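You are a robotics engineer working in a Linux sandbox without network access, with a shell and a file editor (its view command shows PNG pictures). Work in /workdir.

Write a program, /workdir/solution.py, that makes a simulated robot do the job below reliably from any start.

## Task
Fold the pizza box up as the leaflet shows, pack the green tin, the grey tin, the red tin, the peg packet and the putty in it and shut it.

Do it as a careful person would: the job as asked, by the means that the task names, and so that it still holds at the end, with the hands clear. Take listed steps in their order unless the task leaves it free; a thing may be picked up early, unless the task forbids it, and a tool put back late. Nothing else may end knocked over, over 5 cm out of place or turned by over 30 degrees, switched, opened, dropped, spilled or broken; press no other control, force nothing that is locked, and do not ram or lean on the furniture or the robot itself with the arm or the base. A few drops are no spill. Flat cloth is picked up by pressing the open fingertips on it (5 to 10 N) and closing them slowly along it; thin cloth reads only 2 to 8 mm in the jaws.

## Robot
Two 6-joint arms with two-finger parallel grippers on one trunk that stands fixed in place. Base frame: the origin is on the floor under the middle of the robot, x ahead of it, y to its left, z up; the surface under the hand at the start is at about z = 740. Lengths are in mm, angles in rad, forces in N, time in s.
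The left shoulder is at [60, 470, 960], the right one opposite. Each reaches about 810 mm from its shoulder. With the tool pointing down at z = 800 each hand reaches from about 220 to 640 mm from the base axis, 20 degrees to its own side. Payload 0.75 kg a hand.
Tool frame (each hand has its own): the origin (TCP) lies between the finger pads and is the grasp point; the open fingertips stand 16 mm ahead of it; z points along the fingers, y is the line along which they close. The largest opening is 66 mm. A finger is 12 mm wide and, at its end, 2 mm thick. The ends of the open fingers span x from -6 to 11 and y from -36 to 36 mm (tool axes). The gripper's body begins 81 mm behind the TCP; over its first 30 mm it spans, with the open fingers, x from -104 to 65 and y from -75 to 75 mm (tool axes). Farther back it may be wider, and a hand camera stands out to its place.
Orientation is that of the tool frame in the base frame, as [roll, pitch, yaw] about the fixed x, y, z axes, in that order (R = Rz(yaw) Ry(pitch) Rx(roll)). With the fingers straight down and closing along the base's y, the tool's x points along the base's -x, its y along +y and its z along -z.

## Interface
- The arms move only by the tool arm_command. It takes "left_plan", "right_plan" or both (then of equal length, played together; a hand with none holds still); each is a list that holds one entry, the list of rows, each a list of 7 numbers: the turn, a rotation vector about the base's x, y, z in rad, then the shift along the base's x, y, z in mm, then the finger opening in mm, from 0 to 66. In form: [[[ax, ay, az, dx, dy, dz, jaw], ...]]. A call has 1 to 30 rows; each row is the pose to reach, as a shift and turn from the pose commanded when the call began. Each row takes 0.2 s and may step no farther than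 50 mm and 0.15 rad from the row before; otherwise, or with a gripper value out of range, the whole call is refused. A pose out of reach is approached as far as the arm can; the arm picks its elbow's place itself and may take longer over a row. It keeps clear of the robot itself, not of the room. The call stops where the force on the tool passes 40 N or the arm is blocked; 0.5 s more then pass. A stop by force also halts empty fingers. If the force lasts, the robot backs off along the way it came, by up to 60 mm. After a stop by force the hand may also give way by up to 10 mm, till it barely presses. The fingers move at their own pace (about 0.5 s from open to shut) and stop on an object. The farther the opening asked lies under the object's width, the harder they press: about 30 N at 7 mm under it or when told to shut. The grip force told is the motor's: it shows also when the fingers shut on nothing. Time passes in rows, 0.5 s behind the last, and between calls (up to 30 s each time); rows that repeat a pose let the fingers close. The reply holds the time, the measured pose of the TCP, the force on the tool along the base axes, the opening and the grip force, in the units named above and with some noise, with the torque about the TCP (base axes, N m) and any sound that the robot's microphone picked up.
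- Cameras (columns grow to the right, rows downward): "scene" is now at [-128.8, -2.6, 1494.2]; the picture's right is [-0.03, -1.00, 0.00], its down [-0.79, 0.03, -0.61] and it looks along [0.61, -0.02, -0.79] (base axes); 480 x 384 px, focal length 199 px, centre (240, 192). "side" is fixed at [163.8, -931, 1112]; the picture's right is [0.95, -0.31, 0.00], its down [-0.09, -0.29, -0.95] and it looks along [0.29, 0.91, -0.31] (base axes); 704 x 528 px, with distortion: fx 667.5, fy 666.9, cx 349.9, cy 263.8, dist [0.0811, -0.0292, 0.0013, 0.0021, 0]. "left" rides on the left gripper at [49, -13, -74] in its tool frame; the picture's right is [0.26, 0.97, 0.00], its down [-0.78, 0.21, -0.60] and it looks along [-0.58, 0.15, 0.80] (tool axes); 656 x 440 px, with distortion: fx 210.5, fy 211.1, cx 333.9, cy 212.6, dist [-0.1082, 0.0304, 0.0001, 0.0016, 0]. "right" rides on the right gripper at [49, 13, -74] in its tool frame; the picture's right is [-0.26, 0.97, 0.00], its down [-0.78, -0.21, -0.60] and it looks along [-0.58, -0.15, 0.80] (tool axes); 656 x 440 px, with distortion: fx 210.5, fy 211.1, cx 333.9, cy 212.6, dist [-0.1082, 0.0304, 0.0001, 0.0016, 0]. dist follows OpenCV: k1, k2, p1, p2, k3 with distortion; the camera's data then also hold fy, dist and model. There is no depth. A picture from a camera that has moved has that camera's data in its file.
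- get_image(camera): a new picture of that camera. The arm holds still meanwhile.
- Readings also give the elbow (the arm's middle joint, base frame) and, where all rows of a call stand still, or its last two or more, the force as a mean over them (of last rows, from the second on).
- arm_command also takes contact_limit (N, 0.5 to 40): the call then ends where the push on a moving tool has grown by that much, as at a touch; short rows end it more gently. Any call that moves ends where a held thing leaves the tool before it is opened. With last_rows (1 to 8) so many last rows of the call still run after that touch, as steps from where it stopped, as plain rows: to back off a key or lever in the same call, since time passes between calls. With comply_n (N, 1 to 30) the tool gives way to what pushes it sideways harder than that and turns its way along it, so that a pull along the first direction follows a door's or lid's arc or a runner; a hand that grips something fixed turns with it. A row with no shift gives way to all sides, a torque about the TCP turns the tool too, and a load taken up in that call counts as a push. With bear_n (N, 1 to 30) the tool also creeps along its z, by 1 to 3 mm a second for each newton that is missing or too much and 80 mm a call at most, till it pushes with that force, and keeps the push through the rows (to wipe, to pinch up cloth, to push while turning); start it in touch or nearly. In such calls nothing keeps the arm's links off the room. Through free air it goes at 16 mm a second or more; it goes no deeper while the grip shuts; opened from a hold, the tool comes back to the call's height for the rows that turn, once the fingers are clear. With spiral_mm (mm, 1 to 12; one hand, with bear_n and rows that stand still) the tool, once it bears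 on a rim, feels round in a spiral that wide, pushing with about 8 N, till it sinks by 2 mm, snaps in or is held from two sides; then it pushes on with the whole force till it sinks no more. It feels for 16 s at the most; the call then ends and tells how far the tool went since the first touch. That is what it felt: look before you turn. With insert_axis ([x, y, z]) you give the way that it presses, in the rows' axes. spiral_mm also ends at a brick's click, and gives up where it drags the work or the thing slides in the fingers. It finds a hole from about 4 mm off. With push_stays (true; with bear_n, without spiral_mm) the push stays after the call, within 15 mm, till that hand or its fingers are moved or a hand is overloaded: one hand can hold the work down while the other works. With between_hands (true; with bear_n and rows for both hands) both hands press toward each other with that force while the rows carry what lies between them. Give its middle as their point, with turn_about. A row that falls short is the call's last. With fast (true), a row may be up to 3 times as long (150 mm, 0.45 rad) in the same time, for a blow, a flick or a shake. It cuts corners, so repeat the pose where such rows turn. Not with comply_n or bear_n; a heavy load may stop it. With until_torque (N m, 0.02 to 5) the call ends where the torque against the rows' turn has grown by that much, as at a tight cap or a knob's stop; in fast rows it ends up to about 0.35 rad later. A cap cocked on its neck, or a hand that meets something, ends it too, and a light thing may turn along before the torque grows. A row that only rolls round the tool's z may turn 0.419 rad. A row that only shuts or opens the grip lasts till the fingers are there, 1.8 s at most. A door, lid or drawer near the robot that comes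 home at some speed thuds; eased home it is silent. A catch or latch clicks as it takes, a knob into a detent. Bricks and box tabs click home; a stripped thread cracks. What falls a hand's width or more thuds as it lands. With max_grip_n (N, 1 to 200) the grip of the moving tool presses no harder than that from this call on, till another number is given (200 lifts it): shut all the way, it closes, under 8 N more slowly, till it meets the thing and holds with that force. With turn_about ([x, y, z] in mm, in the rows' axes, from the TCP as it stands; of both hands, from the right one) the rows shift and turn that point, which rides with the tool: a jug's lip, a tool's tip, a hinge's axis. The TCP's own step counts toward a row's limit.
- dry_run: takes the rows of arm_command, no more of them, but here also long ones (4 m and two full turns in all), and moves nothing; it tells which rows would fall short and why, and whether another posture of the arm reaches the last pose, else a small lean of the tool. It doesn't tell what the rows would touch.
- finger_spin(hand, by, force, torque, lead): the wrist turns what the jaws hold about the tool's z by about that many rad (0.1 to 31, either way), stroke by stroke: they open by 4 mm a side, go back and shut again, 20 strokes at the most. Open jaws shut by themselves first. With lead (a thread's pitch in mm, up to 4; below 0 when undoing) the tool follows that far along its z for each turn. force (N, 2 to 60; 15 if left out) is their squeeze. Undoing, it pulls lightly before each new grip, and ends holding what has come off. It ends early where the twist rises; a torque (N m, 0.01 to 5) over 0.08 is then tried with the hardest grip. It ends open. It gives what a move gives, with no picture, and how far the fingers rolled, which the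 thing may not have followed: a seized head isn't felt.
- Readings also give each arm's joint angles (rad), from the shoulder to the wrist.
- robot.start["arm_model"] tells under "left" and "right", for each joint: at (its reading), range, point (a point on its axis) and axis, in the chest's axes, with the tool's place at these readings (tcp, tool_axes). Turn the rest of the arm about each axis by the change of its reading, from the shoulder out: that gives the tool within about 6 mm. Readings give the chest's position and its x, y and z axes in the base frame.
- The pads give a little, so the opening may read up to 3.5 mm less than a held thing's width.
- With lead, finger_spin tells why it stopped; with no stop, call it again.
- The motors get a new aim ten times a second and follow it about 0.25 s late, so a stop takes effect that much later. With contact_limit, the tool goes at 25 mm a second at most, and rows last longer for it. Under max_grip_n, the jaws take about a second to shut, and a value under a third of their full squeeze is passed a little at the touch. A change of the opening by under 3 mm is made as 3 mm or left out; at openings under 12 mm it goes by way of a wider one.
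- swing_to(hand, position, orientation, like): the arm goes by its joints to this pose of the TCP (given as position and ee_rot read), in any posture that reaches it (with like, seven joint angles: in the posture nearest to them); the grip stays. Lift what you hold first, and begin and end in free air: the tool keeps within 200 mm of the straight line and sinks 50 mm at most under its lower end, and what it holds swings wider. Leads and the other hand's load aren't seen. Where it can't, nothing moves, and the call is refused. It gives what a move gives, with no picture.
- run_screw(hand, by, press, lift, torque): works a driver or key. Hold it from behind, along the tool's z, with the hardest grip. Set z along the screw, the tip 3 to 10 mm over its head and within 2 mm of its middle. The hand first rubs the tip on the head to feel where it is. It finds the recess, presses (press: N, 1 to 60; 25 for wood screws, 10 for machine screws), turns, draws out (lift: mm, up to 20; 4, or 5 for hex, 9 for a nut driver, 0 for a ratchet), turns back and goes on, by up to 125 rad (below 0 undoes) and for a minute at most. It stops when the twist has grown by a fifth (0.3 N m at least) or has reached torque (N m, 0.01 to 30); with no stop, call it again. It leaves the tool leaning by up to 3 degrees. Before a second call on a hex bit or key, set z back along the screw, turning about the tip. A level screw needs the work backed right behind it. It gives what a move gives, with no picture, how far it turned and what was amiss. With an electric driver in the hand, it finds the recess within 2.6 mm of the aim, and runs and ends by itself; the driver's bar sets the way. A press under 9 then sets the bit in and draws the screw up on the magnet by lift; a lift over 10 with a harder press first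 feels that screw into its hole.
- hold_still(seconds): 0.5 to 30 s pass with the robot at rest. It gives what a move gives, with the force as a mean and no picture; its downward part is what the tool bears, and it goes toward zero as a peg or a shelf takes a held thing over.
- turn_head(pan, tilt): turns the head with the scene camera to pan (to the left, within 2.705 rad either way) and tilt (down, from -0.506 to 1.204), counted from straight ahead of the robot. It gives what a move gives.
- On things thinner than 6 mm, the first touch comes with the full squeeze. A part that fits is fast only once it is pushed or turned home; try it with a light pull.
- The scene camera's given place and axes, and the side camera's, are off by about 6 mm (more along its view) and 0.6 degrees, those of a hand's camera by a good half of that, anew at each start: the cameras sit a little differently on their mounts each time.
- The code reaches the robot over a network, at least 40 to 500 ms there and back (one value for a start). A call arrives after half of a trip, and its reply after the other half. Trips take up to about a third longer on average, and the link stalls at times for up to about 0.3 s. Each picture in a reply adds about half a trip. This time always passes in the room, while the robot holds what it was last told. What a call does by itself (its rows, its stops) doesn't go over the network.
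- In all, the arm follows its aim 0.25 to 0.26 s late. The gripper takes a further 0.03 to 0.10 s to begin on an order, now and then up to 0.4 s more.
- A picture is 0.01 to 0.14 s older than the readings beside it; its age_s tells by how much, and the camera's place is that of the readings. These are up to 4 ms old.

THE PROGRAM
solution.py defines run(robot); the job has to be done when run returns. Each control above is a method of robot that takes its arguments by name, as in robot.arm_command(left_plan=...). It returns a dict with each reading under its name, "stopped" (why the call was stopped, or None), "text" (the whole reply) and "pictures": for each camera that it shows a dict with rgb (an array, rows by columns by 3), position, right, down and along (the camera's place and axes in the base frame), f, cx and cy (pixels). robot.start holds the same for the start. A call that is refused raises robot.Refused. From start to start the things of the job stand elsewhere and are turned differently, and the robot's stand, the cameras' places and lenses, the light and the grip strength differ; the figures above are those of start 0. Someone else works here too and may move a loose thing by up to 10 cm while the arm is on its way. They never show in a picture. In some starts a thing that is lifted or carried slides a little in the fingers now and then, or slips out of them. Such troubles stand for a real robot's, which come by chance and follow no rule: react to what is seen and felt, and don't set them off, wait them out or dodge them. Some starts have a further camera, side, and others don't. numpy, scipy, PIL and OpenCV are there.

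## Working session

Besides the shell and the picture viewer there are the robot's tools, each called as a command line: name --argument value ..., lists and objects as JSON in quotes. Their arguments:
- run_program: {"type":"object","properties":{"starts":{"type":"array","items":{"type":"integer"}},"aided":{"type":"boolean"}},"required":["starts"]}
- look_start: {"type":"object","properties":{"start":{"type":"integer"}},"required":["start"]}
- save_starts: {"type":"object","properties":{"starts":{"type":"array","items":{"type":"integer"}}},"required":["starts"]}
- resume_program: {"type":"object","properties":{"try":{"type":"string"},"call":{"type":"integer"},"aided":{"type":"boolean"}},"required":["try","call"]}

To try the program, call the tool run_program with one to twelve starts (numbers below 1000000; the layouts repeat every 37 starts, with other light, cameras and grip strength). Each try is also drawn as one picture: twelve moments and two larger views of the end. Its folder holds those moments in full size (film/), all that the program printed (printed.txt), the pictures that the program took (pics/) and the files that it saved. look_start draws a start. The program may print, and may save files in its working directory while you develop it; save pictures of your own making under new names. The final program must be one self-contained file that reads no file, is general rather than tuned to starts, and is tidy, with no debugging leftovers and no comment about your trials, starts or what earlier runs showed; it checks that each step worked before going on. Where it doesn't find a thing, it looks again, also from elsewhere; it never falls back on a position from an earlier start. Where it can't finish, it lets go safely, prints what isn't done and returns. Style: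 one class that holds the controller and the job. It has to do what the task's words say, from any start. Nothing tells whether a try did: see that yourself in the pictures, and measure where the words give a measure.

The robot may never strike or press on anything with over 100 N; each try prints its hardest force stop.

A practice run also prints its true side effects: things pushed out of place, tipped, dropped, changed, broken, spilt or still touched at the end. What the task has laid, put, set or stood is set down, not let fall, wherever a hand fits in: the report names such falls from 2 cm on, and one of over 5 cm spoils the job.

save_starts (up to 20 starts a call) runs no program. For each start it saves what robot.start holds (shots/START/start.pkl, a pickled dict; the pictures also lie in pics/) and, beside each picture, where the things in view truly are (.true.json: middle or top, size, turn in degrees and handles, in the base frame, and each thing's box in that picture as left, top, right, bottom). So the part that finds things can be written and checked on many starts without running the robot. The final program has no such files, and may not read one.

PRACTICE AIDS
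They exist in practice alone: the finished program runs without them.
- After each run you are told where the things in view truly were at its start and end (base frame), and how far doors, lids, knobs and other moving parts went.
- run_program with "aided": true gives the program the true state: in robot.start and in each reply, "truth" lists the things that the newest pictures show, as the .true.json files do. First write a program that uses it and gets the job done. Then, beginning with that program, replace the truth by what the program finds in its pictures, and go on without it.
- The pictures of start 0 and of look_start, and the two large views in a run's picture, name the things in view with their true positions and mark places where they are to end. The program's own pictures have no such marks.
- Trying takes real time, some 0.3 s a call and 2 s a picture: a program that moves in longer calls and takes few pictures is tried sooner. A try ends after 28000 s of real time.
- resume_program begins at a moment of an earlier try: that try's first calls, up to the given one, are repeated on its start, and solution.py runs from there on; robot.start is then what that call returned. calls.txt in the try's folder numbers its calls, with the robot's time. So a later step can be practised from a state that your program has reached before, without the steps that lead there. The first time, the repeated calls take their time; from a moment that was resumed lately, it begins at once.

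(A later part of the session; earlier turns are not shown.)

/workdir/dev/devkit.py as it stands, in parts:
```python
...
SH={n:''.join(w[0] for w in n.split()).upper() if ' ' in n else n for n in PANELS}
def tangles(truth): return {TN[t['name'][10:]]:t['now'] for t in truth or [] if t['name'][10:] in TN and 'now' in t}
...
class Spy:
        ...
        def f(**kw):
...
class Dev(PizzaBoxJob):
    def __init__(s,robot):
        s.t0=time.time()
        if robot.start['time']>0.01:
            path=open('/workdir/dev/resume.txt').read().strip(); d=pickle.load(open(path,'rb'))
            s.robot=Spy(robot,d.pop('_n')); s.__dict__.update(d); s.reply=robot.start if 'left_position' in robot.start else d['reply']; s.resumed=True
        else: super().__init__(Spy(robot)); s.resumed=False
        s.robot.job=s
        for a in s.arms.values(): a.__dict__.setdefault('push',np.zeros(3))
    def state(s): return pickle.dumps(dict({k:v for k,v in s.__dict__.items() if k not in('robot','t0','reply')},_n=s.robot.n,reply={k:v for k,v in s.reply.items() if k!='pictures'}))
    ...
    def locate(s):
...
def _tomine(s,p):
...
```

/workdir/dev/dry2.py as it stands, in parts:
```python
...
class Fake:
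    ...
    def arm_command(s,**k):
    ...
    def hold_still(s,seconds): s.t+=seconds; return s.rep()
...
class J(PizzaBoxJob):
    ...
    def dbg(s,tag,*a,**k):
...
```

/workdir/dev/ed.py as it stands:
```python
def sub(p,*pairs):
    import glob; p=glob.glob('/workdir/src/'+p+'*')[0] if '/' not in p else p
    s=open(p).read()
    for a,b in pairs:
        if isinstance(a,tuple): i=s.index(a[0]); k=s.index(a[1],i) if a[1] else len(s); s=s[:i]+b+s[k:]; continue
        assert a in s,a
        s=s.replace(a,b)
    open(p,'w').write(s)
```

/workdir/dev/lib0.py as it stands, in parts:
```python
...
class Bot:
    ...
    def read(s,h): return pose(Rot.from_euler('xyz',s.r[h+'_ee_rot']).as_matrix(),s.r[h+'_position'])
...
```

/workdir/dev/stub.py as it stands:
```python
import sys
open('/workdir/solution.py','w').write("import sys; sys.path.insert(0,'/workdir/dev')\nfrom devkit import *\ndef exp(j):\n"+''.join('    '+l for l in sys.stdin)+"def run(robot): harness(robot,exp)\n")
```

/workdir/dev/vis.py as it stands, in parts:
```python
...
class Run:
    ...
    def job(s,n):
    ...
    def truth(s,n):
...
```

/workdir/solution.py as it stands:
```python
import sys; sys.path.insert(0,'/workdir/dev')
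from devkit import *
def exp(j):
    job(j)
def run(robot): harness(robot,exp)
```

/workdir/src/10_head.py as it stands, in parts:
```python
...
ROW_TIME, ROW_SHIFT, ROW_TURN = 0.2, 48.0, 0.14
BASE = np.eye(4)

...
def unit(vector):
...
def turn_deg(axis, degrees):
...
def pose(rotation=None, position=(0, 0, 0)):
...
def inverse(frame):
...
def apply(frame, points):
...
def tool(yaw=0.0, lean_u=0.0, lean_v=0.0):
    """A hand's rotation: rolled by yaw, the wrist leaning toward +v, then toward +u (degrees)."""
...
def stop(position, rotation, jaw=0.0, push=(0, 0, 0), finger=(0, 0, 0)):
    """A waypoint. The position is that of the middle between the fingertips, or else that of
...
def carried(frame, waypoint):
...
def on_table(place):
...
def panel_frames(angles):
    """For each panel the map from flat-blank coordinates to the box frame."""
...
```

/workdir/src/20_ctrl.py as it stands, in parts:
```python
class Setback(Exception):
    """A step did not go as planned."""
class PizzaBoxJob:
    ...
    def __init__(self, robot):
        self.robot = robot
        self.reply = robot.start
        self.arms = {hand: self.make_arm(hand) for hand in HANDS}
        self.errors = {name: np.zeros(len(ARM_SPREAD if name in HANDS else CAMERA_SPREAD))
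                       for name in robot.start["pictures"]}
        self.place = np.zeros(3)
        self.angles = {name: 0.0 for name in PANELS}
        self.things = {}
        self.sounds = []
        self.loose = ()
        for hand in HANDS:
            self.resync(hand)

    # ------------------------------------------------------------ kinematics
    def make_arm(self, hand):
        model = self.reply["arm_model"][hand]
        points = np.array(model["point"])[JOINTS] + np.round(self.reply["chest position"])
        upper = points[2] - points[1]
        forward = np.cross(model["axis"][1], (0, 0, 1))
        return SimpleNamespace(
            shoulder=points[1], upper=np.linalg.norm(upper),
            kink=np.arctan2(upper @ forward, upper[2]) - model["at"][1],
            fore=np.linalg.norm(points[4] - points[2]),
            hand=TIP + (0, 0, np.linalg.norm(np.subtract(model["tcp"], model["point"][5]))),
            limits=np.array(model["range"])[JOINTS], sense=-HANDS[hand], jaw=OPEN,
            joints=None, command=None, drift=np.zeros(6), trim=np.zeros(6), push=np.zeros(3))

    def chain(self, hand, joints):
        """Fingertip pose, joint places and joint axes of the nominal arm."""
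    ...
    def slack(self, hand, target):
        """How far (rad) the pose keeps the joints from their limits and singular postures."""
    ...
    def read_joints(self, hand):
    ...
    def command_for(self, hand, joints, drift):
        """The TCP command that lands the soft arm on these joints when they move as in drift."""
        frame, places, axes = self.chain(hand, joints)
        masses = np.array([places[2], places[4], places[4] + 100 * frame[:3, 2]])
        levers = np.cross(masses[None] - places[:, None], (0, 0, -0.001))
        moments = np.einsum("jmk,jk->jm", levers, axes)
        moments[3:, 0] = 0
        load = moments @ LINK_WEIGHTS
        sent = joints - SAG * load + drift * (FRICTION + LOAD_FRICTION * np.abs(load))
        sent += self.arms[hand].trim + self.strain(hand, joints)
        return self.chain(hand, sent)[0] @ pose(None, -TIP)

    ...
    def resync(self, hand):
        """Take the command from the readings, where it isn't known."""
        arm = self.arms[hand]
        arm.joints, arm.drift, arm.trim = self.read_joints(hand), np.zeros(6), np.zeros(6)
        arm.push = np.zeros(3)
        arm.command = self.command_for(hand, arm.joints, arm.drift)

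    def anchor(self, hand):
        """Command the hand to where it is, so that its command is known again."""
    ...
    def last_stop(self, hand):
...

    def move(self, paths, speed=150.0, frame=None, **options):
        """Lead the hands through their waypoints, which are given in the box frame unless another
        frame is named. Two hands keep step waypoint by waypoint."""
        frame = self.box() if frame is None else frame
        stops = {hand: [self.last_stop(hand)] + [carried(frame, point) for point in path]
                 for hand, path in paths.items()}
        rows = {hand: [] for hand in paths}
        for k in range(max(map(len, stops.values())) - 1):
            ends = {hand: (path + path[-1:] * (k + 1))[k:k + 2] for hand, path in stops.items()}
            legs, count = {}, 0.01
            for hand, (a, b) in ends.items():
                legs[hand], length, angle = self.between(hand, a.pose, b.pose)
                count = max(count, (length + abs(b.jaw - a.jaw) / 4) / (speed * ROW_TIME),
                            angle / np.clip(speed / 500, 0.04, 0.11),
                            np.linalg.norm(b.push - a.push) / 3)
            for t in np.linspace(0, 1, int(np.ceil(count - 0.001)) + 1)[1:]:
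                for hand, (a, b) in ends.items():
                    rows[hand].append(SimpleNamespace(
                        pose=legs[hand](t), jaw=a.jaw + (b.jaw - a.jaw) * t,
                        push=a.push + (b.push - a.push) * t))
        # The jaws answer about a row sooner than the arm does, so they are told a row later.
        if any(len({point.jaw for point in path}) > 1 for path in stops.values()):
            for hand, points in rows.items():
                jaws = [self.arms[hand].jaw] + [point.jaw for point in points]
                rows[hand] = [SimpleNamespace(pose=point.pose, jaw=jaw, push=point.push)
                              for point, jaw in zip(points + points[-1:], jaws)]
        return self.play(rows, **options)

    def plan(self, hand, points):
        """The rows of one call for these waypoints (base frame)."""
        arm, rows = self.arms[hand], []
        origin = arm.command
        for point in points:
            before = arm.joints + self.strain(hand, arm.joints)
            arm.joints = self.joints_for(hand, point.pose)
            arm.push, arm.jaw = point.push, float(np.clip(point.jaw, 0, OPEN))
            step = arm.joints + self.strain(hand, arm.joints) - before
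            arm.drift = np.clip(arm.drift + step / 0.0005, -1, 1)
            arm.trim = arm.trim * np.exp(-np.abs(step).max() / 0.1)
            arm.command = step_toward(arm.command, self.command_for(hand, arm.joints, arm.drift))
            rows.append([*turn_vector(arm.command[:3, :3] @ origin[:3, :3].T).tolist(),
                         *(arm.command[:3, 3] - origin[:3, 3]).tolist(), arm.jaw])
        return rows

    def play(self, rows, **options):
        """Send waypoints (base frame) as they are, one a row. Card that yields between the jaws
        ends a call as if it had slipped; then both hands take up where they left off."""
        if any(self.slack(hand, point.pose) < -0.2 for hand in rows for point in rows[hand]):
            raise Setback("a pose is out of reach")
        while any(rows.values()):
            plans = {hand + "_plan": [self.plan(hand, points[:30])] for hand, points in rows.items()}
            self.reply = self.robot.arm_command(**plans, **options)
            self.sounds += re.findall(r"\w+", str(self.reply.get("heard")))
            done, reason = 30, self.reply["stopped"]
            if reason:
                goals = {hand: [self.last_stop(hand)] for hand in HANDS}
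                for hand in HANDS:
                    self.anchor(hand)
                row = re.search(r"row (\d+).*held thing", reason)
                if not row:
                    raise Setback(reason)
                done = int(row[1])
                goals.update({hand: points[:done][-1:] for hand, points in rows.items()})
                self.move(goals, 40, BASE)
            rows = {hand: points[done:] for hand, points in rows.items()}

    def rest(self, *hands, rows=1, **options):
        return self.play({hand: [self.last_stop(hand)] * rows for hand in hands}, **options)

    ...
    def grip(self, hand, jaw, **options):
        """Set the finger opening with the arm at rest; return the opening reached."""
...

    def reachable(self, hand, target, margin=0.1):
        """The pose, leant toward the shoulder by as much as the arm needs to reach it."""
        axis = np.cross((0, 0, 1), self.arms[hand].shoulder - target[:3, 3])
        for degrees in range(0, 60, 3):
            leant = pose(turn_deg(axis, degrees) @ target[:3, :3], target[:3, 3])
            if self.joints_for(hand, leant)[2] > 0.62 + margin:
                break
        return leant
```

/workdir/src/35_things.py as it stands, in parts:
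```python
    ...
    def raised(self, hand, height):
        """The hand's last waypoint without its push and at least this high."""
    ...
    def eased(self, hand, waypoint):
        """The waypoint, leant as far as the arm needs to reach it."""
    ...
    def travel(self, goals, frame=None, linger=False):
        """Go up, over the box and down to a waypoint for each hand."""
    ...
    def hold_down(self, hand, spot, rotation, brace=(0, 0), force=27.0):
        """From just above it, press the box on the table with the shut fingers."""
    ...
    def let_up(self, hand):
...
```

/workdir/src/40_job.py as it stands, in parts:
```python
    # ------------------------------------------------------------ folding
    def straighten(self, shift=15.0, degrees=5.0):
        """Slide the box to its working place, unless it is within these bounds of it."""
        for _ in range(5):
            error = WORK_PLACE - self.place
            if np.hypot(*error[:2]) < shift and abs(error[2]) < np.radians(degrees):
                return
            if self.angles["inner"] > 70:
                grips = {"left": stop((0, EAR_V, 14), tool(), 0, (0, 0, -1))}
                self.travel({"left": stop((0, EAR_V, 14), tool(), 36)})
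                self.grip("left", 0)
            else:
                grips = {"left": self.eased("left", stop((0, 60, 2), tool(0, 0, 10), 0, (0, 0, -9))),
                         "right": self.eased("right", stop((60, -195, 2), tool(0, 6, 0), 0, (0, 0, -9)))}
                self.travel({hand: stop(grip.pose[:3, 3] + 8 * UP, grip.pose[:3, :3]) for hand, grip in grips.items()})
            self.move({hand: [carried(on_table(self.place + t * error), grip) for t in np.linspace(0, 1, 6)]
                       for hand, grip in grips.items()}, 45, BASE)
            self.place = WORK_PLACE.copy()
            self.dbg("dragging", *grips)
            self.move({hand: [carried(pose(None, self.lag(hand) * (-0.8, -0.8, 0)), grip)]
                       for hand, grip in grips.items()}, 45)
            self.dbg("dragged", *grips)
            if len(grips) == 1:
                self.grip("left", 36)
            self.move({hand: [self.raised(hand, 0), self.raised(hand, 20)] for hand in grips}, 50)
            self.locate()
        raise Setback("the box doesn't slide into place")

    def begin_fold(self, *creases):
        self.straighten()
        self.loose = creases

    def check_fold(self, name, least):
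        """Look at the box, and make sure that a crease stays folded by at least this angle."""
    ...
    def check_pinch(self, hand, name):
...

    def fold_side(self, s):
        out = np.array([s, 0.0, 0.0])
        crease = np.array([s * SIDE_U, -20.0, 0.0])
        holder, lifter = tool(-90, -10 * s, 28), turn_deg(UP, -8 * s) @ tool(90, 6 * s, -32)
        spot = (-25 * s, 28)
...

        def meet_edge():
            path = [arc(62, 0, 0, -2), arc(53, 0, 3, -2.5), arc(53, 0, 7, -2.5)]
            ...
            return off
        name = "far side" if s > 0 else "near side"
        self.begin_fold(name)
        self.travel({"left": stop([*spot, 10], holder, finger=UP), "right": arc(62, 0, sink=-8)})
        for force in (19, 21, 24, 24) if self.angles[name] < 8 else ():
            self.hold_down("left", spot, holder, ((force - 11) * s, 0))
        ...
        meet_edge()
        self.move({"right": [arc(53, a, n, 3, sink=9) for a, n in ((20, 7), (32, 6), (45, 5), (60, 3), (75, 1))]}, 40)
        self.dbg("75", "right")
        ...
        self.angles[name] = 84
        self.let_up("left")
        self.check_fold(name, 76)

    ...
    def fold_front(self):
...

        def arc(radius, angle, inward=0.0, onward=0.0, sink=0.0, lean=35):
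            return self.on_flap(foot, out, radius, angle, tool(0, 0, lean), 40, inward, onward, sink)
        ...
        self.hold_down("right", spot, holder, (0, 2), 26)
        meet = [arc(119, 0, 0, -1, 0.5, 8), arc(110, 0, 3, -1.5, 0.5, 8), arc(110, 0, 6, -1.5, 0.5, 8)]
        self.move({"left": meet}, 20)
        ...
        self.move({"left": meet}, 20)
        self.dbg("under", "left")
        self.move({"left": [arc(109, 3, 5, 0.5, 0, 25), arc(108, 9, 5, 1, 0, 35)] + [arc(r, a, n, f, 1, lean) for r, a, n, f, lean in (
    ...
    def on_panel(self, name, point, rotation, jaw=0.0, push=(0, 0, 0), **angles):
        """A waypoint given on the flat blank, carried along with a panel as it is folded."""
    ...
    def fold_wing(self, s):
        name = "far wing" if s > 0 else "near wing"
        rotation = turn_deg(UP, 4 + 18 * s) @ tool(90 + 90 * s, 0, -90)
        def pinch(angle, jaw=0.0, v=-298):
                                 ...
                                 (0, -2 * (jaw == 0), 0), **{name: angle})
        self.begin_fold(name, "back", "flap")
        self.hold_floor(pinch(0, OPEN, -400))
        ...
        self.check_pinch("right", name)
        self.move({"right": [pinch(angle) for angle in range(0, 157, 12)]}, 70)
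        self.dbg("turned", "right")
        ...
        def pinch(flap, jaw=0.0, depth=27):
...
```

```bash
cd /workdir && ./py - <<'E'
from vis import *
for k in (0,1,3,4,7):
    r=Run(f'056_start{k}'); txt=open(r.d+'/out.txt').read(); import re
    n=int(re.search(r'\[(\d+)\] up L.* R',txt[txt.index('STEP 19'):])[1])
    for m in (n-1,n):
        a=tangles(list(r.truth(m).values())); print(k,m,{SH[x]:a[x] for x in ('far wing','near wing','far side','near side','far back ear','near back ear','back','lid')})
E
sed -n '/STEP 11 /,/STEP 14 /p' runs/056_start7/out.txt | cut -c1-170; for s in 0 1 2 3 4 6 7; do echo "== $s"; sed -n '/STEP 2 /,/STEP 4 /p' runs/056_start$s/out.txt | grep -E "lifted|!!|135" | sed -E 's/ box=.*//; s/\[ *[-0-9. ]+\] e/e/g' | cut -c1-165; done
```

```text
0 354 {'FW': 89.2, 'NW': 87.8, 'FS': 89.3, 'NS': 89.7, 'FBE': 89.0, 'NBE': 89.1, 'back': 81.6, 'lid': 5.7}
0 355 {'FW': 89.2, 'NW': 87.8, 'FS': 89.3, 'NS': 89.7, 'FBE': 90.1, 'NBE': 90.1, 'back': 90.5, 'lid': 55.6}
1 364 {'FW': 89.2, 'NW': 89.0, 'FS': 89.6, 'NS': 89.8, 'FBE': 89.0, 'NBE': 89.0, 'back': 79.8, 'lid': 4.8}
1 365 {'FW': 89.2, 'NW': 89.0, 'FS': 89.6, 'NS': 89.8, 'FBE': 90.1, 'NBE': 90.1, 'back': 90.5, 'lid': 4.8}
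3 345 {'FW': 88.9, 'NW': 90.1, 'FS': 89.3, 'NS': 89.7, 'FBE': 89.0, 'NBE': 89.1, 'back': 81.9, 'lid': 5.7}
3 346 {'FW': 88.9, 'NW': 90.1, 'FS': 89.3, 'NS': 89.7, 'FBE': 90.1, 'NBE': 90.1, 'back': 90.5, 'lid': 55.6}
4 356 {'FW': 88.7, 'NW': 87.4, 'FS': 89.1, 'NS': 89.3, 'FBE': 89.0, 'NBE': 89.0, 'back': 81.3, 'lid': 5.1}
4 357 {'FW': 88.7, 'NW': 87.4, 'FS': 89.1, 'NS': 89.3, 'FBE': 90.1, 'NBE': 90.1, 'back': 90.5, 'lid': 58.0}
7 371 {'FW': 83.4, 'NW': 91.4, 'FS': 89.7, 'NS': 90.2, 'FBE': 88.8, 'NBE': 89.0, 'back': 77.7, 'lid': 4.7}
7 372 {'FW': 83.4, 'NW': 91.4, 'FS': 89.7, 'NS': 90.2, 'FBE': 95.5, 'NBE': 94.8, 'back': 90.7, 'lid': 39.6}
== STEP 11 the far wing
[270] pinch far wing R [ 127.9 -276.6   88. ] e[ 1.   0.6 -2.4] g2 f[-4  0  2] | FW=-2.7 NBE=86 back=28 box=390 -16 741 y2 t0
[271] turned R [  50.8 -272.1  103.5] e[ 0.5 -1.9 -1.6] g3 f[0 1 2] | FW=140 back=27 flap=-14 lid=-4.7
[280] fit 0.90 [394.9 -16.2   1.4] err [ 0.3 -1.6  0.6] FFE=95(90) front=93(90) NFE=97(90) FW=85(84) flap=-9(-1)
CHECKPOINT 11 call 281 t 714.1 real 972
== STEP 12 the near wing
[285] pinch near wing R [-126.  -277.5   95. ] e[ 0.9 -1.8  1.7] g2 f[0 2 0] | NW=4.3 back=29 box=390 -16 741 y1 t0 flap=-0.9
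[286] turned R [ -54.4 -271.4  106.6] e[-4.  -2.9 -1.4] g3 f[-11  -3   3] | NW=153 back=31 flap=-22 lid=-6
[295] fit 0.93 [395.  -15.4   1.5] err [ 0.5 -1.7 -0.2] FFE=95(90) top=90(88) front=94(90) NW=93(92) NFE=97(90) flap=-16(-9)
CHECKPOINT 12 call 296 t 765.9 real 1037
== STEP 13 the flap
[300] pinch flap R [   1.  -321.   121.9] e[ 1.  -0.8 -0.7] g2 f[-2  0  2] | back=30 box=390 -15 741 y2 t0 flap=-0.6 lid=-1.8
[301] turned R [   1.  -286.1  123.8] e[ 1.   2.2 -0.1] g2 f[-5 -5  2] | FW=84 NW=92 back=28 box=389 -15 741 y1 t0 flap=118 lid=1
[309] fit 0.93 [394.  -14.4   1.3] err [ 0.4 -1.7  0.6] FFE=95(90) top=90(88) front=94(90) NFE=97(90) flap=82(69)
CHECKPOINT 13 call 310 t 807.1 real 1085
== STEP 14 packing the green tin
== 0
[98] lifted R e[-2.2 -2.6  4.6] g66 f[21  3  1] L e[0.1 0.9 0.7] g0 f[-6 -1 29] | FS=34
[104] 135 L e[ 0.6 -0.1  0.5] g0 f[ 1 -7 26] R e[ 3.  -1.5  0.1] g36 f[10  4  8] | FBE=-15 FFE=-16 FS=142
[114] lifted R e[-1.4 -1.6 -3.7] g66 f[-21  -3  -2] L e[2.7 0.6 0.1] g0 f[17 -8 26] | NS=24
[120] 135 L e[2.4 0.5 0.2] g0 f[ 4 -1 27] R e[-4.3  2.7  1.4] g36 f[-8 -3 10] | NBE=-12 NFE=-12 NS=141
== 1
[89] lifted R e[-0.9 -2.1  4. ] g66 f[19  2  0] L e[-0.8 -1.2  1. ] g0 f[-6 -3 29] | FS=32
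[95] 135 L e[ 0.3 -1.2  1.1] g0 f[-1 -4 26] R e[ 3.9 -3.   1.5] g36 f[8 2 8] | FBE=-15 FFE=-15 FS=142
[105] lifted R e[-2.3 -0.5 -2.9] g66 f[-21  -3  -3] L e[ 0.6 -1.2  1.5] g0 f[10 -3 28] | NS=24
[111] 135 L e[ 0.8 -1.2  1.5] g0 f[ 8 -5 28] R e[-3.6  2.8  1.2] g37 f[-10  -4   8] | NBE=-13 NFE=-13 NS=141
== 2
[48] lifted R e[-2.9 -2.5  5.1] g66 f[21  3  2] L e[1.7 0.5 1.2] g0 f[-6 -1 29] | FS=35
[54] 135 L e[2.7 0.7 1.1] g0 f[ 0 -2 27] R e[ 3.2 -1.6  0.8] g36 f[6 0 9] | FBE=-17 FFE=-17 FS=142
[64] lifted R e[-2.2  0.6 -3.7] g66 f[-20  -3  -3] L e[1.9 0.5 1. ] g0 f[14 -6 27] | NS=23
[70] 135 L e[1.6 0.3 1.1] g0 f[ 9 -5 29] R e[-3.   3.1  2.6] g36 f[-7 -1  9] | NBE=-12 NFE=-12 NS=140
== 3
[92] lifted R e[-1.2 -2.9  4.8] g66 f[22  2  0] L e[-0.4 -2.2  1.2] g0 f[-4 -5 27] | FS=33
[98] 135 L e[ 0.2 -1.5  1.1] g0 f[-1 -4 27] R e[ 3.  -0.9  2.6] g37 f[ 7  1 10] | FBE=-17 FFE=-17 FS=142
[108] lifted R e[-2.7  0.7 -2. ] g66 f[-22  -4  -2] L e[0.4 0.6 0.8] g0 f[12 -3 28] | NS=25
[114] 135 L e[ 1.1 -0.3  0.8] g0 f[ 5 -2 28] R e[-3.7  2.9  1.2] g37 f[-10  -5   9] | NBE=-13 NFE=-13 NS=141
== 4
[105] lifted R e[-0.7 -2.3  2.5] g66 f[19  1  0] L e[-2.6 -2.8  1.1] g0 f[-4 -6 28] | FS=31
[111] 135 L e[ 0.8 -0.8  1.3] g0 f[-2  0 29] R e[ 3.8 -2.3  1.6] g37 f[7 1 7] | FBE=-15 FFE=-15 FS=142
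[121] lifted R e[-2.8  0.2 -3.6] g66 f[-22  -4  -2] L e[0.5 0.4 1.6] g0 f[ 7  1 29] | NS=23
[127] 135 L e[ 1.2 -0.2  1.3] g0 f[ 6 -3 28] R e[-1.1  3.6  3.2] g37 f[-8 -2  8] | NBE=-11 NFE=-11 NS=140
== 6
[103] lifted R e[-0.5 -3.2  2.6] g66 f[22  1  0] L e[-1.2 -0.7  0.7] g0 f[-6 -2 30] | FS=32
[109] 135 L e[-0.5 -0.7  0.9] g0 f[ 0 -5 26] R e[ 2.7 -1.7  1.1] g37 f[9 2 9] | FBE=-16 FFE=-16 FS=142
[119] lifted R e[-1.8  0.2 -4.4] g66 f[-20  -3  -2] L e[0.7 1.  0.9] g0 f[10 -2 27] | NS=23
  !! call 122 stopped: stopped in row 7 (left hand): the force on the tool passed its limit at 40 N (the readings are from after the stop); the commanded pose is now
  !! call 133 stopped: stopped in row 8 (left hand): the force on the tool passed its limit at 40 N (the readings are from after the stop); the commanded pose is now
== 7
[123] lifted R e[-2.1 -2.   2.1] g66 f[20  3 -1] L e[-1.8 -2.   0.6] g0 f[-5 -5 29] | FS=32
[129] 135 L e[-1.  -1.1  0.7] g0 f[ 0 -6 27] R e[ 2.9 -1.9 -0.3] g37 f[10  4  7] | FBE=-14 FFE=-14 FS=142
CHECKPOINT 2 call 135 t 291.4 real 354
[139] lifted R e[-2.1  0.6 -4. ] g66 f[-21  -4  -1] L e[ 0.8 -0.2  0.5] g0 f[15 -6 29] | NS=25
[145] 135 L e[ 0.6 -0.4  0.6] g0 f[ 8 -6 28] R e[-2.1  3.   0.6] g37 f[-10  -4   8] | NBE=-14 NFE=-14 NS=142
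```

```bash
cd /workdir && ./py - <<'E'
from vis import *
r=Run('056_start6')
for n in range(116,124):
    e=r.E[n]; print(n,e[1],[k for k in e[2]],e[3].get('left_wrist_force'),e[3].get('left_position'))
for k in range(8):
    r=Run(f'056_start{k}')
    F=[(round(np.linalg.norm(e[3][h+'_wrist_force'])),e[0],h[0]) for e in r.L if 'left_wrist_force' in e[3] for h in HANDS]
    print(k,sorted(F)[::-1][:10])
E
```

```text
116 arm_command ['left_plan', 'right_plan'] [-4.0, 3.8, 2.6] [421.3, 9.3, 774.4]
117 arm_command ['left_plan'] [7.7, -1.1, 28.0] [421.2, 8.9, 765.9]
118 arm_command ['right_plan'] [9.2, -1.6, 28.4] [421.2, 8.9, 765.9]
119 arm_command ['right_plan'] [9.6, -1.7, 27.1] [422.2, 10.1, 765.9]
120 arm_command ['right_plan'] [8.4, -1.1, 28.8] [422.0, 10.2, 766.1]
121 arm_command ['left_plan'] [7.4, -3.4, 28.5] [422.3, 9.7, 766.0]
122 arm_command ['right_plan'] [-4.3, 3.3, 1.5] [420.9, 9.5, 767.2]
123 swing_to ['hand', 'position', 'orientation', 'like'] [1.0, 0.0, -0.7] [421.3, 9.5, 767.3]
0 [(34, 113, 'l'), (34, 112, 'l'), (32, 234, 'l'), (32, 115, 'l'), (32, 114, 'l'), (31, 235, 'l'), (30, 277, 'l'), (30, 276, 'l'), (30, 275, 'l'), (30, 274, 'l')]
1 [(33, 265, 'l'), (33, 188, 'l'), (33, 187, 'l'), (31, 268, 'l'), (31, 267, 'l'), (31, 266, 'l'), (31, 252, 'l'), (31, 176, 'r'), (31, 160, 'r'), (30, 287, 'l')]
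2 [(34, 114, 'r'), (34, 105, 'r'), (34, 62, 'l'), (33, 176, 'l'), (33, 121, 'r'), (33, 120, 'r'), (33, 110, 'r'), (33, 109, 'r'), (33, 108, 'r'), (33, 107, 'r')]
3 [(32, 176, 'l'), (32, 107, 'l'), (31, 260, 'l'), (31, 255, 'l'), (31, 242, 'l'), (31, 241, 'l'), (31, 109, 'l'), (31, 108, 'l'), (31, 106, 'l'), (30, 275, 'l')]
4 [(34, 188, 'l'), (34, 187, 'l'), (32, 254, 'l'), (32, 253, 'l'), (32, 252, 'l'), (32, 241, 'l'), (32, 240, 'l'), (32, 238, 'l'), (32, 234, 'l'), (31, 257, 'l')]
5 [(13, 52, 'l'), (11, 54, 'l'), (10, 45, 'l'), (10, 44, 'l'), (10, 15, 'l'), (10, 9, 'l'), (9, 80, 'l'), (9, 64, 'l'), (9, 51, 'l'), (9, 35, 'r')]
6 [(30, 132, 'l'), (30, 121, 'l'), (30, 120, 'l'), (30, 118, 'l'), (30, 103, 'l'), (29, 119, 'l'), (29, 117, 'l'), (29, 104, 'l'), (29, 102, 'l'), (29, 101, 'l')]
7 [(38, 382, 'r'), (34, 140, 'l'), (33, 139, 'l'), (32, 383, 'r'), (32, 138, 'l'), (31, 260, 'l'), (31, 259, 'l'), (31, 258, 'l'), (31, 257, 'l'), (31, 250, 'l')]
```

```bash
cd /workdir && ./py - <<'E'
from vis import *
r=Run('056_start6')
for n in (118,121,122,132,133):
    e=r.E[n]; print(n,e[3]['stopped'],[ (k,e[3][k]) for k in ('time','right_position','right_wrist_force','right_finger_gap','right_grasp_force','left_wrist_torque','left_grasp_force')])
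print(np.array(r.E[122][2]['right_plan'][0])[:,3:])
print(r.E[118][3]['left_joint angles'],r.E[118][3]['right_joint angles'])
E
```

```text
118 None [('time', 267.9), ('right_position', [283.5, -40.1, 764.1]), ('right_wrist_force', [-7.8, -1.8, -1.9]), ('right_finger_gap', 65.9), ('right_grasp_force', 0.1), ('left_wrist_torque', [0.0, -0.21, 0.01]), ('left_grasp_force', 23.3)]
121 None [('time', 278.7), ('right_position', [274.1, -38.0, 768.5]), ('right_wrist_force', [-0.9, -2.3, 3.3]), ('right_finger_gap', 65.9), ('right_grasp_force', 0.0), ('left_wrist_torque', [0.12, -0.04, -0.08]), ('left_grasp_force', 23.3)]
122 stopped in row 7 (left hand): the force on the tool passed its limit at 40 N (the readings are from after the stop); the commanded pose is now the measured one [('time', 280.9), ('right_position', [284.8, -41.3, 764.1]), ('right_wrist_force', [-0.7, -1.5, 0.3]), ('right_finger_gap', 65.9), ('right_grasp_force', 0.1), ('left_wrist_torque', [-0.03, 0.05, -0.05]), ('left_grasp_force', 0.1)]
132 None [('time', 299.4), ('right_position', [276.5, -40.4, 773.1]), ('right_wrist_force', [-1.5, -2.8, 1.4]), ('right_finger_gap', 65.9), ('right_grasp_force', 0.1), ('left_wrist_torque', [0.15, -0.07, -0.11]), ('left_grasp_force', 25.9)]
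133 stopped in row 8 (left hand): the force on the tool passed its limit at 40 N (the readings are from after the stop); the commanded pose is now the measured one [('time', 301.8), ('right_position', [286.4, -41.2, 764.6]), ('right_wrist_force', [-1.1, -1.7, 1.0]), ('right_finger_gap', 65.9), ('right_grasp_force', 0.1), ('left_wrist_torque', [-0.04, 0.01, -0.08]), ('left_grasp_force', 0.1)]
[[ -1.8  -3.1  -5.6  66. ]
 [ -3.4  -5.9 -10.8  66. ]
 [  7.3  -4.1  -7.3  66. ]
 [ 13.2  -5.   -7.   66. ]
 [ 19.1  -6.   -6.7  66. ]
 [ 28.   -4.6   4.7  66. ]
 [ 34.1  -6.    7.1  66. ]]
[0.742, 0.935, 0.0, 1.176, 0.66, 0.897, -1.129] [0.981, 0.585, 0.0, 1.948, 1.243, 0.29, -1.819]
```

```bash
cd /workdir && ./py - <<'E'
from ed import sub
sub('40',
(("""        for force in (19, 21""","""        self.move({"right": [arc(53, a, n, 3, sink=9)"""),
"""        self.hold_down("left", spot, holder, (6 * s, 0), 26)
        self.pry_up("right", name, arc, 53, 19, 9.5)
        self.move({"right": [arc(62, 0, 0, -2), arc(53, 0, 1, -2), arc(53, 0, 6, -2)]}, 20)
"""),
(("""        def meet_edge():""","""        name = "far side" if"""),""),
("""    def fold_side(self, s):""",'''    def pry_up(self, hand, name, arc, width, inward, onward):
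        """Press a fingertip against the edge of a panel that lies flat and lift it by friction,
        so far that it no longer springs back to the table."""
        for firm in (1, 1.1, 1.25) if self.angles[name] < 8 else ():
            self.move({hand: [arc(width + 9, 0, 0, -2), arc(width, 0, 2, -2.5), arc(width, 0, 7, -2.5)]}, 20)
            self.move({hand: [arc(width - 1, angle, firm * inward * a, onward * b) for angle, a, b in (
                (0, 1, -0.1), (10, 1, 0.75), (20, 0.95, 1), (31, 0.9, 1))]}, 45)
            self.dbg("lifted", "right", "left")
            held = np.hypot(*self.lag(hand)[:2]) < 14
            self.move({hand: [arc(width - 1, 24, inward / 2, onward / 3), arc(width - 1, 14, 2, -1)] * int(held)
                       + [arc(width + 7, 14 if held else 36), arc(width + 11, 14), arc(width + 9, 0, sink=-4)]}, 60)
            if held:
                return

    def fold_side(self, s):'''),
(("""        meet = [arc(119""","""        self.dbg("under", "left")"""),
"""        self.pry_up("left", "front", partial(arc, lean=8), 110, 12, 4)
        self.move({"left": [arc(119, 0, 0, -1, 0.5, 8), arc(110, 0, 2, -1.5, 0.5, 8), arc(110, 0, 5, -1.5, 0.5, 8)]}, 20)
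"""),
("def arc(radius, angle, inward=0.0, onward=0.0, sink=0.0, lean=35):","def arc(radius, angle, inward=0.0, onward=0.0, sink=0.5, lean=35):"),
(("""        self.move({"right": [pinch(angle) for angle in range(0, 157""","""        self.let_up("left")
        self.check_fold(name, 70"""),
"""        self.move({"right": [pinch(angle) for angle in (*range(0, 145, 12), 144, 144, 130, 115, 100, 80)]}, 70)
        self.dbg("turned", "right")
        self.grip("right", 24)
        self.move({"right": [pinch(80, 24, -390), pliers(125, 40, -390), pliers(125, 40)]})
        self.dbg("beside", "right")
        self.move({"right": [pliers(u, jaw) for u, jaw in ((100, 38), (72, 35), (58, 28))]}, 40)
        self.dbg("over", "right")
        self.move({"right": [pliers(53, 19)]}, 40)
        self.dbg("squeezed", "right")
        self.robot.hold_still(seconds=10)
        self.dbg("held", "right")
        self.move({"right": [pliers(u, jaw) for u, jaw in ((58, 28), (72, 35), (112, 40))] + [pliers(112, 40, -390)]}, 70)
        self.angles[name] = 92
"""),
("""        self.begin_fold(name, "back", "flap")""","""
        def pliers(u, jaw, v=-292):
            return self.on_panel("lid", (s * u, v, jaw / 2 - 1), rotation, jaw)
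        self.begin_fold(name, "back", "flap")"""),
(("""                grips = {"left": self.eased("left", stop((0, 60, 2)""","""            self.dbg("dragged\""""),
"""                grips = self.drag(error)
"""),
(("""    def straighten(""","""    def begin_fold("""),
'''    def drag_blank(self, goal):
        """Slide the blank under two fingertips. The wrists lean outward, so that they don't jam."""
        paths = {}
        for hand, spot in zip(HANDS, ((0, 70, 2), (60, -205, 2))):
            track = [apply(on_table(place), spot) for place in np.linspace(self.place, goal, 6)]
            lean = turn_deg(np.cross(UP, track[0] - self.arms[hand].shoulder), 22) @ tool()
            push = 3.5 * unit(track[-1] - track[0]) - 5.5 * UP
            paths[hand] = [stop(point, self.reachable(hand, pose(lean, point))[:3, :3], 0, force, UP)
                           for point, force in [(track[0] + 8 * UP, 0 * UP), (track[0], -4 * UP)]
                           + [(point, push) for point in track]]
        self.travel({hand: path[0] for hand, path in paths.items()}, BASE)
        self.move(paths, 45, BASE)

    def drag_box(self, goal):
        """Slide the box by its front wall."""
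        self.travel({"left": stop((0, EAR_V, 14), tool(), 30)})
        self.grip("left", 0)
        self.check_pinch("left", "front wall")
        self.move({"left": [carried(on_table(goal), stop((0, EAR_V, 14), tool(), 0, -UP))]}, 45, BASE)
        self.grip("left", 30)

    def straighten(self, shift=15.0, degrees=5.0, goal=WORK_PLACE):
        """Slide the box to its working place, unless it is within these bounds of it."""
        for patience in (1, 1, 1.2, 1.4, 1.6, 2):
            error = (goal - self.place) / patience
            if np.hypot(*error[:2]) < shift and abs(error[2]) < np.radians(degrees):
                return
            (self.drag_box if self.angles["inner"] > 70 else self.drag_blank)(goal)
            self.place = self.place + 0.9 * (goal - self.place)
            self.dbg("dragged", "left", "right")
            self.move({hand: [self.raised(hand, 0), self.raised(hand, 20)] for hand in HANDS}, 50)
            self.locate()
        raise Setback("the box doesn't slide into place")

'''),
)
sub('20',
("push=np.zeros(3))\n\n    def chain","push=np.zeros(3),\n            most_push=MOST_PUSH)\n\n    def chain"),
("""        frame, places, axes = self.chain(hand, joints)
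        return np.cross(axes, frame[:3, 3] - places) @ self.arms[hand].push / STIFFNESS""",
"""        arm, (frame, places, axes) = self.arms[hand], self.chain(hand, joints)
        push = arm.push / max(1, np.linalg.norm(arm.push) / arm.most_push)
        return np.cross(axes, frame[:3, 3] - places) @ push / STIFFNESS"""),
(("""        \"\"\"Send waypoints (base frame) as they are""","""    def rest("""),
'''        """Send waypoints (base frame) as they are, one a row."""
        if any(self.slack(hand, point.pose) < -0.2 for hand in rows for point in rows[hand]):
            raise Setback("a pose is out of reach")
        while any(rows.values()):
            plans = {hand + "_plan": [self.plan(hand, points[:30])] for hand, points in rows.items()}
            self.reply = self.robot.arm_command(**plans)
            self.sounds += re.findall(r"\\w+", str(self.reply.get("heard")))
            done = self.take_up(rows, self.reply["stopped"]) if self.reply["stopped"] else 30
            rows = {hand: points[done:] for hand, points in rows.items()}

    def take_up(self, rows, reason):
        """After a harmless stop, bring both hands back to where they left off, and tell the row.
        Card that yields between the jaws reads as a slip, and a firm press as an overload."""
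        goals = {hand: [self.last_stop(hand)] for hand in HANDS}
        harmless = "held thing" in reason
        for hand, arm in self.arms.items():
            push = min(np.linalg.norm(arm.push), arm.most_push)
            if hand in reason and "force" in reason and push > 19.5:
                arm.most_push, harmless = push - 4, True
            self.anchor(hand)
        row = re.search(r"row (\\d+)", reason)
        if not (row and harmless):
            raise Setback(reason)
        goals.update({hand: points[:int(row[1])][-1:] for hand, points in rows.items()})
        self.move({hand: [stop(point.pose[:3, 3], point.pose[:3, :3], point.jaw), point]
                   for hand, (point,) in goals.items()}, 40, BASE)
        return int(row[1])

'''),
("def play(self, rows, **options):","def play(self, rows):"),("return self.play(rows, **options)","self.play(rows)"),
("frame=None, **options):","frame=None):"),
(("    def rest(self","    def reachable("),'''    def grip(self, hand, jaw):
        """Set the finger opening with the arm at rest; return the opening reached."""
        self.arms[hand].jaw = float(jaw)
        self.play({hand: [self.last_stop(hand)] * 2})
        return self.gap(hand)

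'''),
(", trim=np.zeros(6)",""),("self.arms[hand].trim + ",""),
("arm.joints, arm.drift, arm.trim = self.read_joints(hand), np.zeros(6), np.zeros(6)\n        arm.push = np.zeros(3)","arm.joints, arm.drift, arm.push = self.read_joints(hand), np.zeros(6), np.zeros(3)"),
("            arm.trim = arm.trim * np.exp(-np.abs(step).max() / 0.1)\n",""),
)
sub('10',("BASE = np.eye(4)","MOST_PUSH = 30.0\nBASE = np.eye(4)"))
sub('40',("""                self.loose = ()
""","""                self.loose = ()
                for arm in self.arms.values():
                    arm.most_push = MOST_PUSH
"""))
sub('/workdir/dev/devkit.py',("a.__dict__.setdefault('push',np.zeros(3))","a.__dict__.setdefault('most_push',30)"))
E
V=b python3 dev/dry2.py "[5,12]" 0 13| tail -50; grep "CHECKPOINT 10" runs/056_start7/out.txt
```

```text
layout 5 calls 198 time 596 pics 48 cpu 9
   the far wing right flap 0.11 rail [  55. -266.  113.]
   the near wing right flap 3.06 fingertop [ -59. -264.  118.]
layout 12 calls 200 time 608 pics 48 cpu 9
   the far wing right flap 0.11 rail [  55. -266.  113.]
   the near wing right flap 3.06 fingertop [ -59. -264.  118.]
CHECKPOINT 10 call 265 t 655.6 real 901
```

```bash
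cd /workdir && echo /workdir/runs/056_start7/ck_10.pkl > dev/resume.txt && python3 dev/stub.py <<'E'
job(j,11,13,1)
job(j,19,19,1)
E
```

```text
(no output)
```

resume_program --try "056_start7" --call 265 --aided true

```text
start 7: the program ran to its end; ended at 791 s after 50 calls; force stops 0; side effects: none; picture: runs/057_start7/film.png
truly, at the start (base frame, mm): pizza box middle [335.0, -114.0, 741.0], turned -164.0 degrees; green tin middle [472.0, 126.0, 752.0], turned 83.0 degrees; pizza box inside top [335.0, -115.0, 743.0], turned -164.0 degrees; grey tin middle [440.0, 195.0, 752.0], turned -41.0 degrees; red tin middle [584.0, 170.0, 752.0], turned -30.0 degrees; peg packet middle [549.0, 28.0, 749.0], turned 167.0 degrees; putty middle [557.0, -185.0, 750.0], turned 41.0 degrees; small gun middle [395.0, 346.0, 747.0], turned -90.0 degrees; pizza box inner wall middle [285.0, 62.0, 741.0], turned to -0.0 degrees (shut 90.0, open 0.0); small gun middle [345.0, 346.0, 747.0], turned -90.0 degrees; pizza box left front ear middle [415.0, 36.0, 741.0], turned to -0.0 degrees (shut 90.0, open 0.0); small gun middle [445.0, 346.0, 747.0], turned -90.0 degrees; pizza box wall top middle [293.0, 34.0, 741.0], turned to -0.0 degrees (shut 90.0, open 0.0); anchor locker middle [507.0, 320.0, 747.0], turned -90.0 degrees; pizza box front wall middle [301.0, 5.0, 741.0], turned to -0.0 degrees (shut 90.0, open 0.0); pizza box right side middle [221.0, -146.0, 741.0], turned to 0.0 degrees (shut 90.0, open 0.0)
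truly, at the end (base frame, mm): pizza box middle [398.0, 27.0, 741.0], turned 177.0 degrees; green tin middle [570.0, 109.0, 752.0], turned 52.0 degrees; pizza box inside top [398.0, 25.0, 743.0], turned 177.0 degrees; grey tin middle [520.0, 189.0, 752.0], turned -135.0 degrees; red tin middle [584.0, 170.0, 752.0], turned -30.0 degrees; peg packet middle [570.0, 51.0, 749.0], turned 91.0 degrees; putty middle [557.0, -185.0, 750.0], turned 41.0 degrees; pizza box wall top middle [403.0, 120.0, 795.0], turned to 86.9 degrees (shut 90.0, open 0.0); pizza box inner wall middle [403.0, 116.0, 769.0], turned to 92.4 degrees (shut 90.0, open 0.0); pizza box front wall middle [403.0, 124.0, 768.0], turned to 89.5 degrees (shut 90.0, open 0.0); pizza box right front ear middle [340.0, 123.0, 769.0], turned to 89.6 degrees (shut 90.0, open 0.0); pizza box left front ear middle [465.0, 117.0, 769.0], turned to 89.6 degrees (shut 90.0, open 0.0); pizza box lid flap middle [392.0, -89.0, 974.0], turned to -68.4 degrees (shut 90.0, open 0.0); pizza box lid middle [392.0, -87.0, 873.0], turned to 50.0 degrees (shut 90.0, open 0.0); pizza box right side middle [306.0, 32.0, 768.0], turned to 89.0 degrees (shut 90.0, open 0.0); pizza box left side middle [490.0, 22.0, 768.0], turned to 89.0 degrees (shut 90.0, open 0.0)
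truly, parts that move: pizza box inner wall turns from 90 (shut) to 0 (open) degrees: -0 at the start, -0 to 111.1 on the way, 92.4 at the end; pizza box left front ear turns from 90 (shut) to 0 (open) degrees: -0 at the start, -15 to 150.1 on the way, 89.6 at the end; pizza box wall top turns from 90 (shut) to 0 (open) degrees: -0 at the start, -0 to 96.9 on the way, 86.9 at the end; pizza box front wall turns from 90 (shut) to 0 (open) degrees: -0 at the start, -0 to 90.9 on the way, 89.5 at the end; pizza box right side turns from 90 (shut) to 0 (open) degrees: 0 at the start, 0 to 141.6 on the way, 89 at the end; pizza box lid turns from 90 (shut) to 0 (open) degrees: 0 at the start, -80 to 83.8 on the way, 50 at the end; pizza box right lid wing turns from 90 (shut) to 0 (open) degrees: 0 at the start, -1.3 to 0.4 on the way, -1.3 at the end; pizza box back wall turns from 90 (shut) to 0 (open) degrees: -0 at the start, -0.5 to 91 on the way, 87.8 at the end
```

```bash
cd /workdir && ./o | cut -c1-190
```

```text
== /workdir/runs/057_start7
== STEP 11 the far wing
[270] pinch far wing R [ 127.8 -276.7   88.2] e[ 0.9  0.5 -2.1] g2 f[-4  0  2] | FW=-3.1 NBE=86 back=28 box=390 -16 741 y2 t0
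[272] turned R [  94.8 -261.2  124.9] e[ 1.  -0.8 -1.1] g2 f[-8  3 -2] | FW=75 back=30 flap=-1.0 lid=-5
[274] beside R [ 126.7 -263.8  104. ] e[1.7 0.5 0.2] g41 f[0 0 2] | FW=67 box=390 -16 741 y1 t0
[275] over R [  68.4 -276.5  102.6] e[10.4 -9.7  4.3] g27 f[11  0 -3] | FW=70 NBE=87 back=36 box=386 -19 741 y-2 t0 lid=-0
[276] squeezed R [  65.1 -279.6   99.4] e[ 12.1 -10.8   5.2] g19 f[12 -2 -2] | NBE=86 back=35 box=385 -19 741 y-2 t0
[277] held R [  65.1 -279.6   99.4] e[ 12.1 -10.8   5.2] g19 f[12 -2 -2] | box=385 -19 741 y-3 t0
[283] fit 0.87 [390.2 -20.1  -2.9] err [ 0.6 -1.5  0.4] flap=-6(-1) front=94(90) FFE=95(90) NFE=97(90) FW=68(67)
Trouble with the far wing: the far wing stands at only 68 degrees
FAILED 11 the far wing
[287] end | FW=67 box=385 -20 741 y-3 t0 lid=-0.9
== STEP 19 shutting the lid
[290] fit 0.86 [390.2 -19.8  -2.9] err [ 0.6 -1.2  0.4] flap=-7(-1) top=90(88) front=94(90) FFE=95(90) NFE=97(90)
[295] up L [  4.  100.3  36.6] e[ 4.   8.7 -5.3] g22 f[ 0  5 10] R [  3.3 -79.8  75. ] e[ 3.3 -2.8  5. ] g65 f[ -9 -14  14] | FBE=97 NBE=96 back=91 box=391 -11 741 y0 t0 lid=41
[296] left away R [  4.6 -76.4  74. ] e[4.6 0.6 4. ] g66 f[-3 -6  8] | FBE=98 FW=60 NBE=98 box=393 -7 741 y-1 t0 flap=-69 lid=42 top=87
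[297] down R [  7.1 -69.6  69.6] e[7.1 1.8 9.3] g66 f[-6 -7 12] | FBE=94 FW=59 NBE=94 box=396 3 741 y-1 t0 lid=43
[298] tuck L [ -1.2  93.3 112.3] e[-1.2 -0.2  0.9] g0 f[-4  4  2] R [  6.9 -68.9  68.9] e[6.9 2.5 8.6] g66 f[-4 -5 10] | lid=44
[299] tuck L [ -3.2  87.5 105.8] e[-3.2 -1.4 -0.4] g0 f[-4  3  2] R [  7.  -68.7  68.7] e[7.  2.7 8.4] g66 f[-4 -4 10] |
[300] tuck L [ -2.4  78.1 101.3] e[-2.4 -3.1 -0.4] g0 f[-5  5  2] R [  7.  -68.5  68.5] e[7.  2.9 8.2] g66 f[-3 -4 10] |
[301] tuck L [ -5.8  62.5 103.9] e[-5.8 -8.5  4.1] g0 f[-5  5  2] R [  7.3 -68.5  68.5] e[7.3 2.9 8.2] g66 f[-2 -3  9] | lid=45
[302] in L [-4.8 68.7 82.8] e[-4.8 -8.4  3.9] g0 f[ 1 -1  2] R [  8.5 -65.7  67.6] e[ 8.5  3.9 12.8] g66 f[-5 -9 18] | FBE=96 NBE=96 box=398 5 741 y-1 t0 lid=47
[303] in L [-4.5 73.8 59.8] e[-4.5 -7.7  2.7] g0 f[ 1 -2  3] R [  8.7 -63.1  65.1] e[ 8.7  4.7 17.2] g66 f[-6 -8 22] | FBE=104 NBE=104 lid=50
[304] left away R [  6.2 -62.1  52.8] e[6.2 5.7 5. ] g66 f[2 2 8] | FBE=98 NBE=98 lid=66
[305] home R [  5.  -63.9  42. ] e[5.  3.3 3.7] g66 f[ 0  0 12] | FBE=95 NBE=94 lid=82
[306] home R [  5.  -63.9  42. ] e[5.  3.3 3.7] g66 f[ 0  0 12] | FBE=90 NBE=90 back=90 box=397 5 741 y-1 t0 lid=84
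[308] free R [  1.7 -67.  131.9] e[1.7 0.1 1.9] g66 f[ 0  0 -4] | FW=15 NW=-1.3 box=398 27 741 y-3 t0 lid=55
[311] fit 0.19 [414.5  21.1 -12.9] err [11.8 -7.2 -9.6] flap=86(-68) top=90(87) front=94(90) lid=12(50) FFE=95(90) NFE=97(90) FS=92(89) NS=92(89)
Trouble with shutting the lid: the box doesn't look as it should
FAILED 19 shutting the lid
[315] end | FS=89 NS=89 flap=-68 lid=50
real 177
```

```bash
cd /workdir && cat > tmp/wing.py <<'E'
from vis import *
import re
for d in sorted(glob.glob(f'runs/{sys.argv[1]}_*')):
    r=Run(d[5:]); txt=open(r.d+'/out.txt').read()
    for name in ('far wing','near wing'):
      for m in re.finditer(r'\[(\d+)\] pinch '+name,txt):
        n=int(m[1]); f=re.search(r'fit .*'+SH[name]+r'=(\S+)',txt[m.start():]); A=[tangles(list(r.truth(k).values())) for k in (n,n+1,n+2)]
        j=r.job(n); j.reply=r.E[n][3]; K=r.truth(n); b=K['pizza box']; tp=devkit._tomine(j,[*b['centre'][:2],np.radians(b['yaw']%360-180)])
        p=apply(inverse(on_table(tp)@panel_frames(A[0])['lid']),j.tip('right')[:3,3])
        print(d[9:],name,'r,v',np.array([abs(p[0])-WING_U,p[1]]),'angles',[a[name] for a in A],'flap',A[2]['flap'],'gap',[r.E[k][3]['right_finger_gap'] for k in (n,n+1,n+2)],'grip',r.E[n+1][3]['right_grasp_force'],f and f[1])
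E
./py tmp/wing.py 056; ./py tmp/wing.py 052
```

```text
start0 far wing r,v [  40.7 -295.1] angles [0.2, 152.6, 152.3] flap -15.9 gap [2.0, 2.2, 2.2] grip 29.5 92(89)
start0 near wing r,v [  37.8 -299.1] angles [-0.1, 147.0, 147.2] flap -12.0 gap [2.0, 2.7, 2.9] grip 30.3 89(88)
start1 far wing r,v [  42.3 -296.6] angles [0.3, 151.7, 151.7] flap -14.4 gap [2.0, 2.0, 2.0] grip 32.8 92(89)
start1 near wing r,v [  40.9 -299.8] angles [0.4, 148.8, 149.1] flap -16.4 gap [2.0, 2.3, 2.7] grip 33.3 91(89)
start2 far wing r,v [  36.5 -293.8] angles [-0.2, 152.1, 152.4] flap -25.0 gap [1.8, 2.2, 2.5] grip 33.4 90(88)
start2 near wing r,v [  42.3 -299.2] angles [0.0, 151.0, 151.5] flap -19.5 gap [2.0, 2.2, 2.2] grip 33.0 91(90)
start3 far wing r,v [  37.6 -298.2] angles [0.4, 150.2, 150.2] flap -13.1 gap [1.8, 2.2, 2.3] grip 33.6 91(89)
start3 near wing r,v [  38.6 -299. ] angles [0.2, 150.5, 150.9] flap -22.0 gap [1.8, 2.5, 2.6] grip 33.4 93(90)
start4 far wing r,v [  41.4 -296.5] angles [0.4, 150.1, 150.4] flap -13.4 gap [2.0, 2.7, 2.7] grip 22.7 91(89)
start4 near wing r,v [  38.9 -299.1] angles [0.5, 146.5, 146.6] flap -12.0 gap [2.0, 3.1, 3.1] grip 23.1 90(88)
start7 far wing r,v [  42.2 -296.7] angles [-2.7, 140.3, 140.3] flap -12.8 gap [1.9, 2.8, 2.8] grip 33.1 85(84)
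start7 near wing r,v [  35.8 -302.9] angles [4.3, 152.8, 153.0] flap -21.6 gap [1.9, 3.1, 3.1] grip 32.5 93(92)
start16 far wing r,v [  39.3 -296.7] angles [0.2, 152.0, 152.6] flap -17.3 gap [2.0, 2.3, 2.0] grip 29.9 92(89)
start16 near wing r,v [  42.4 -297.7] angles [0.1, 146.4, 146.6] flap -10.9 gap [2.0, 2.6, 2.6] grip 30.1 89(87)
```

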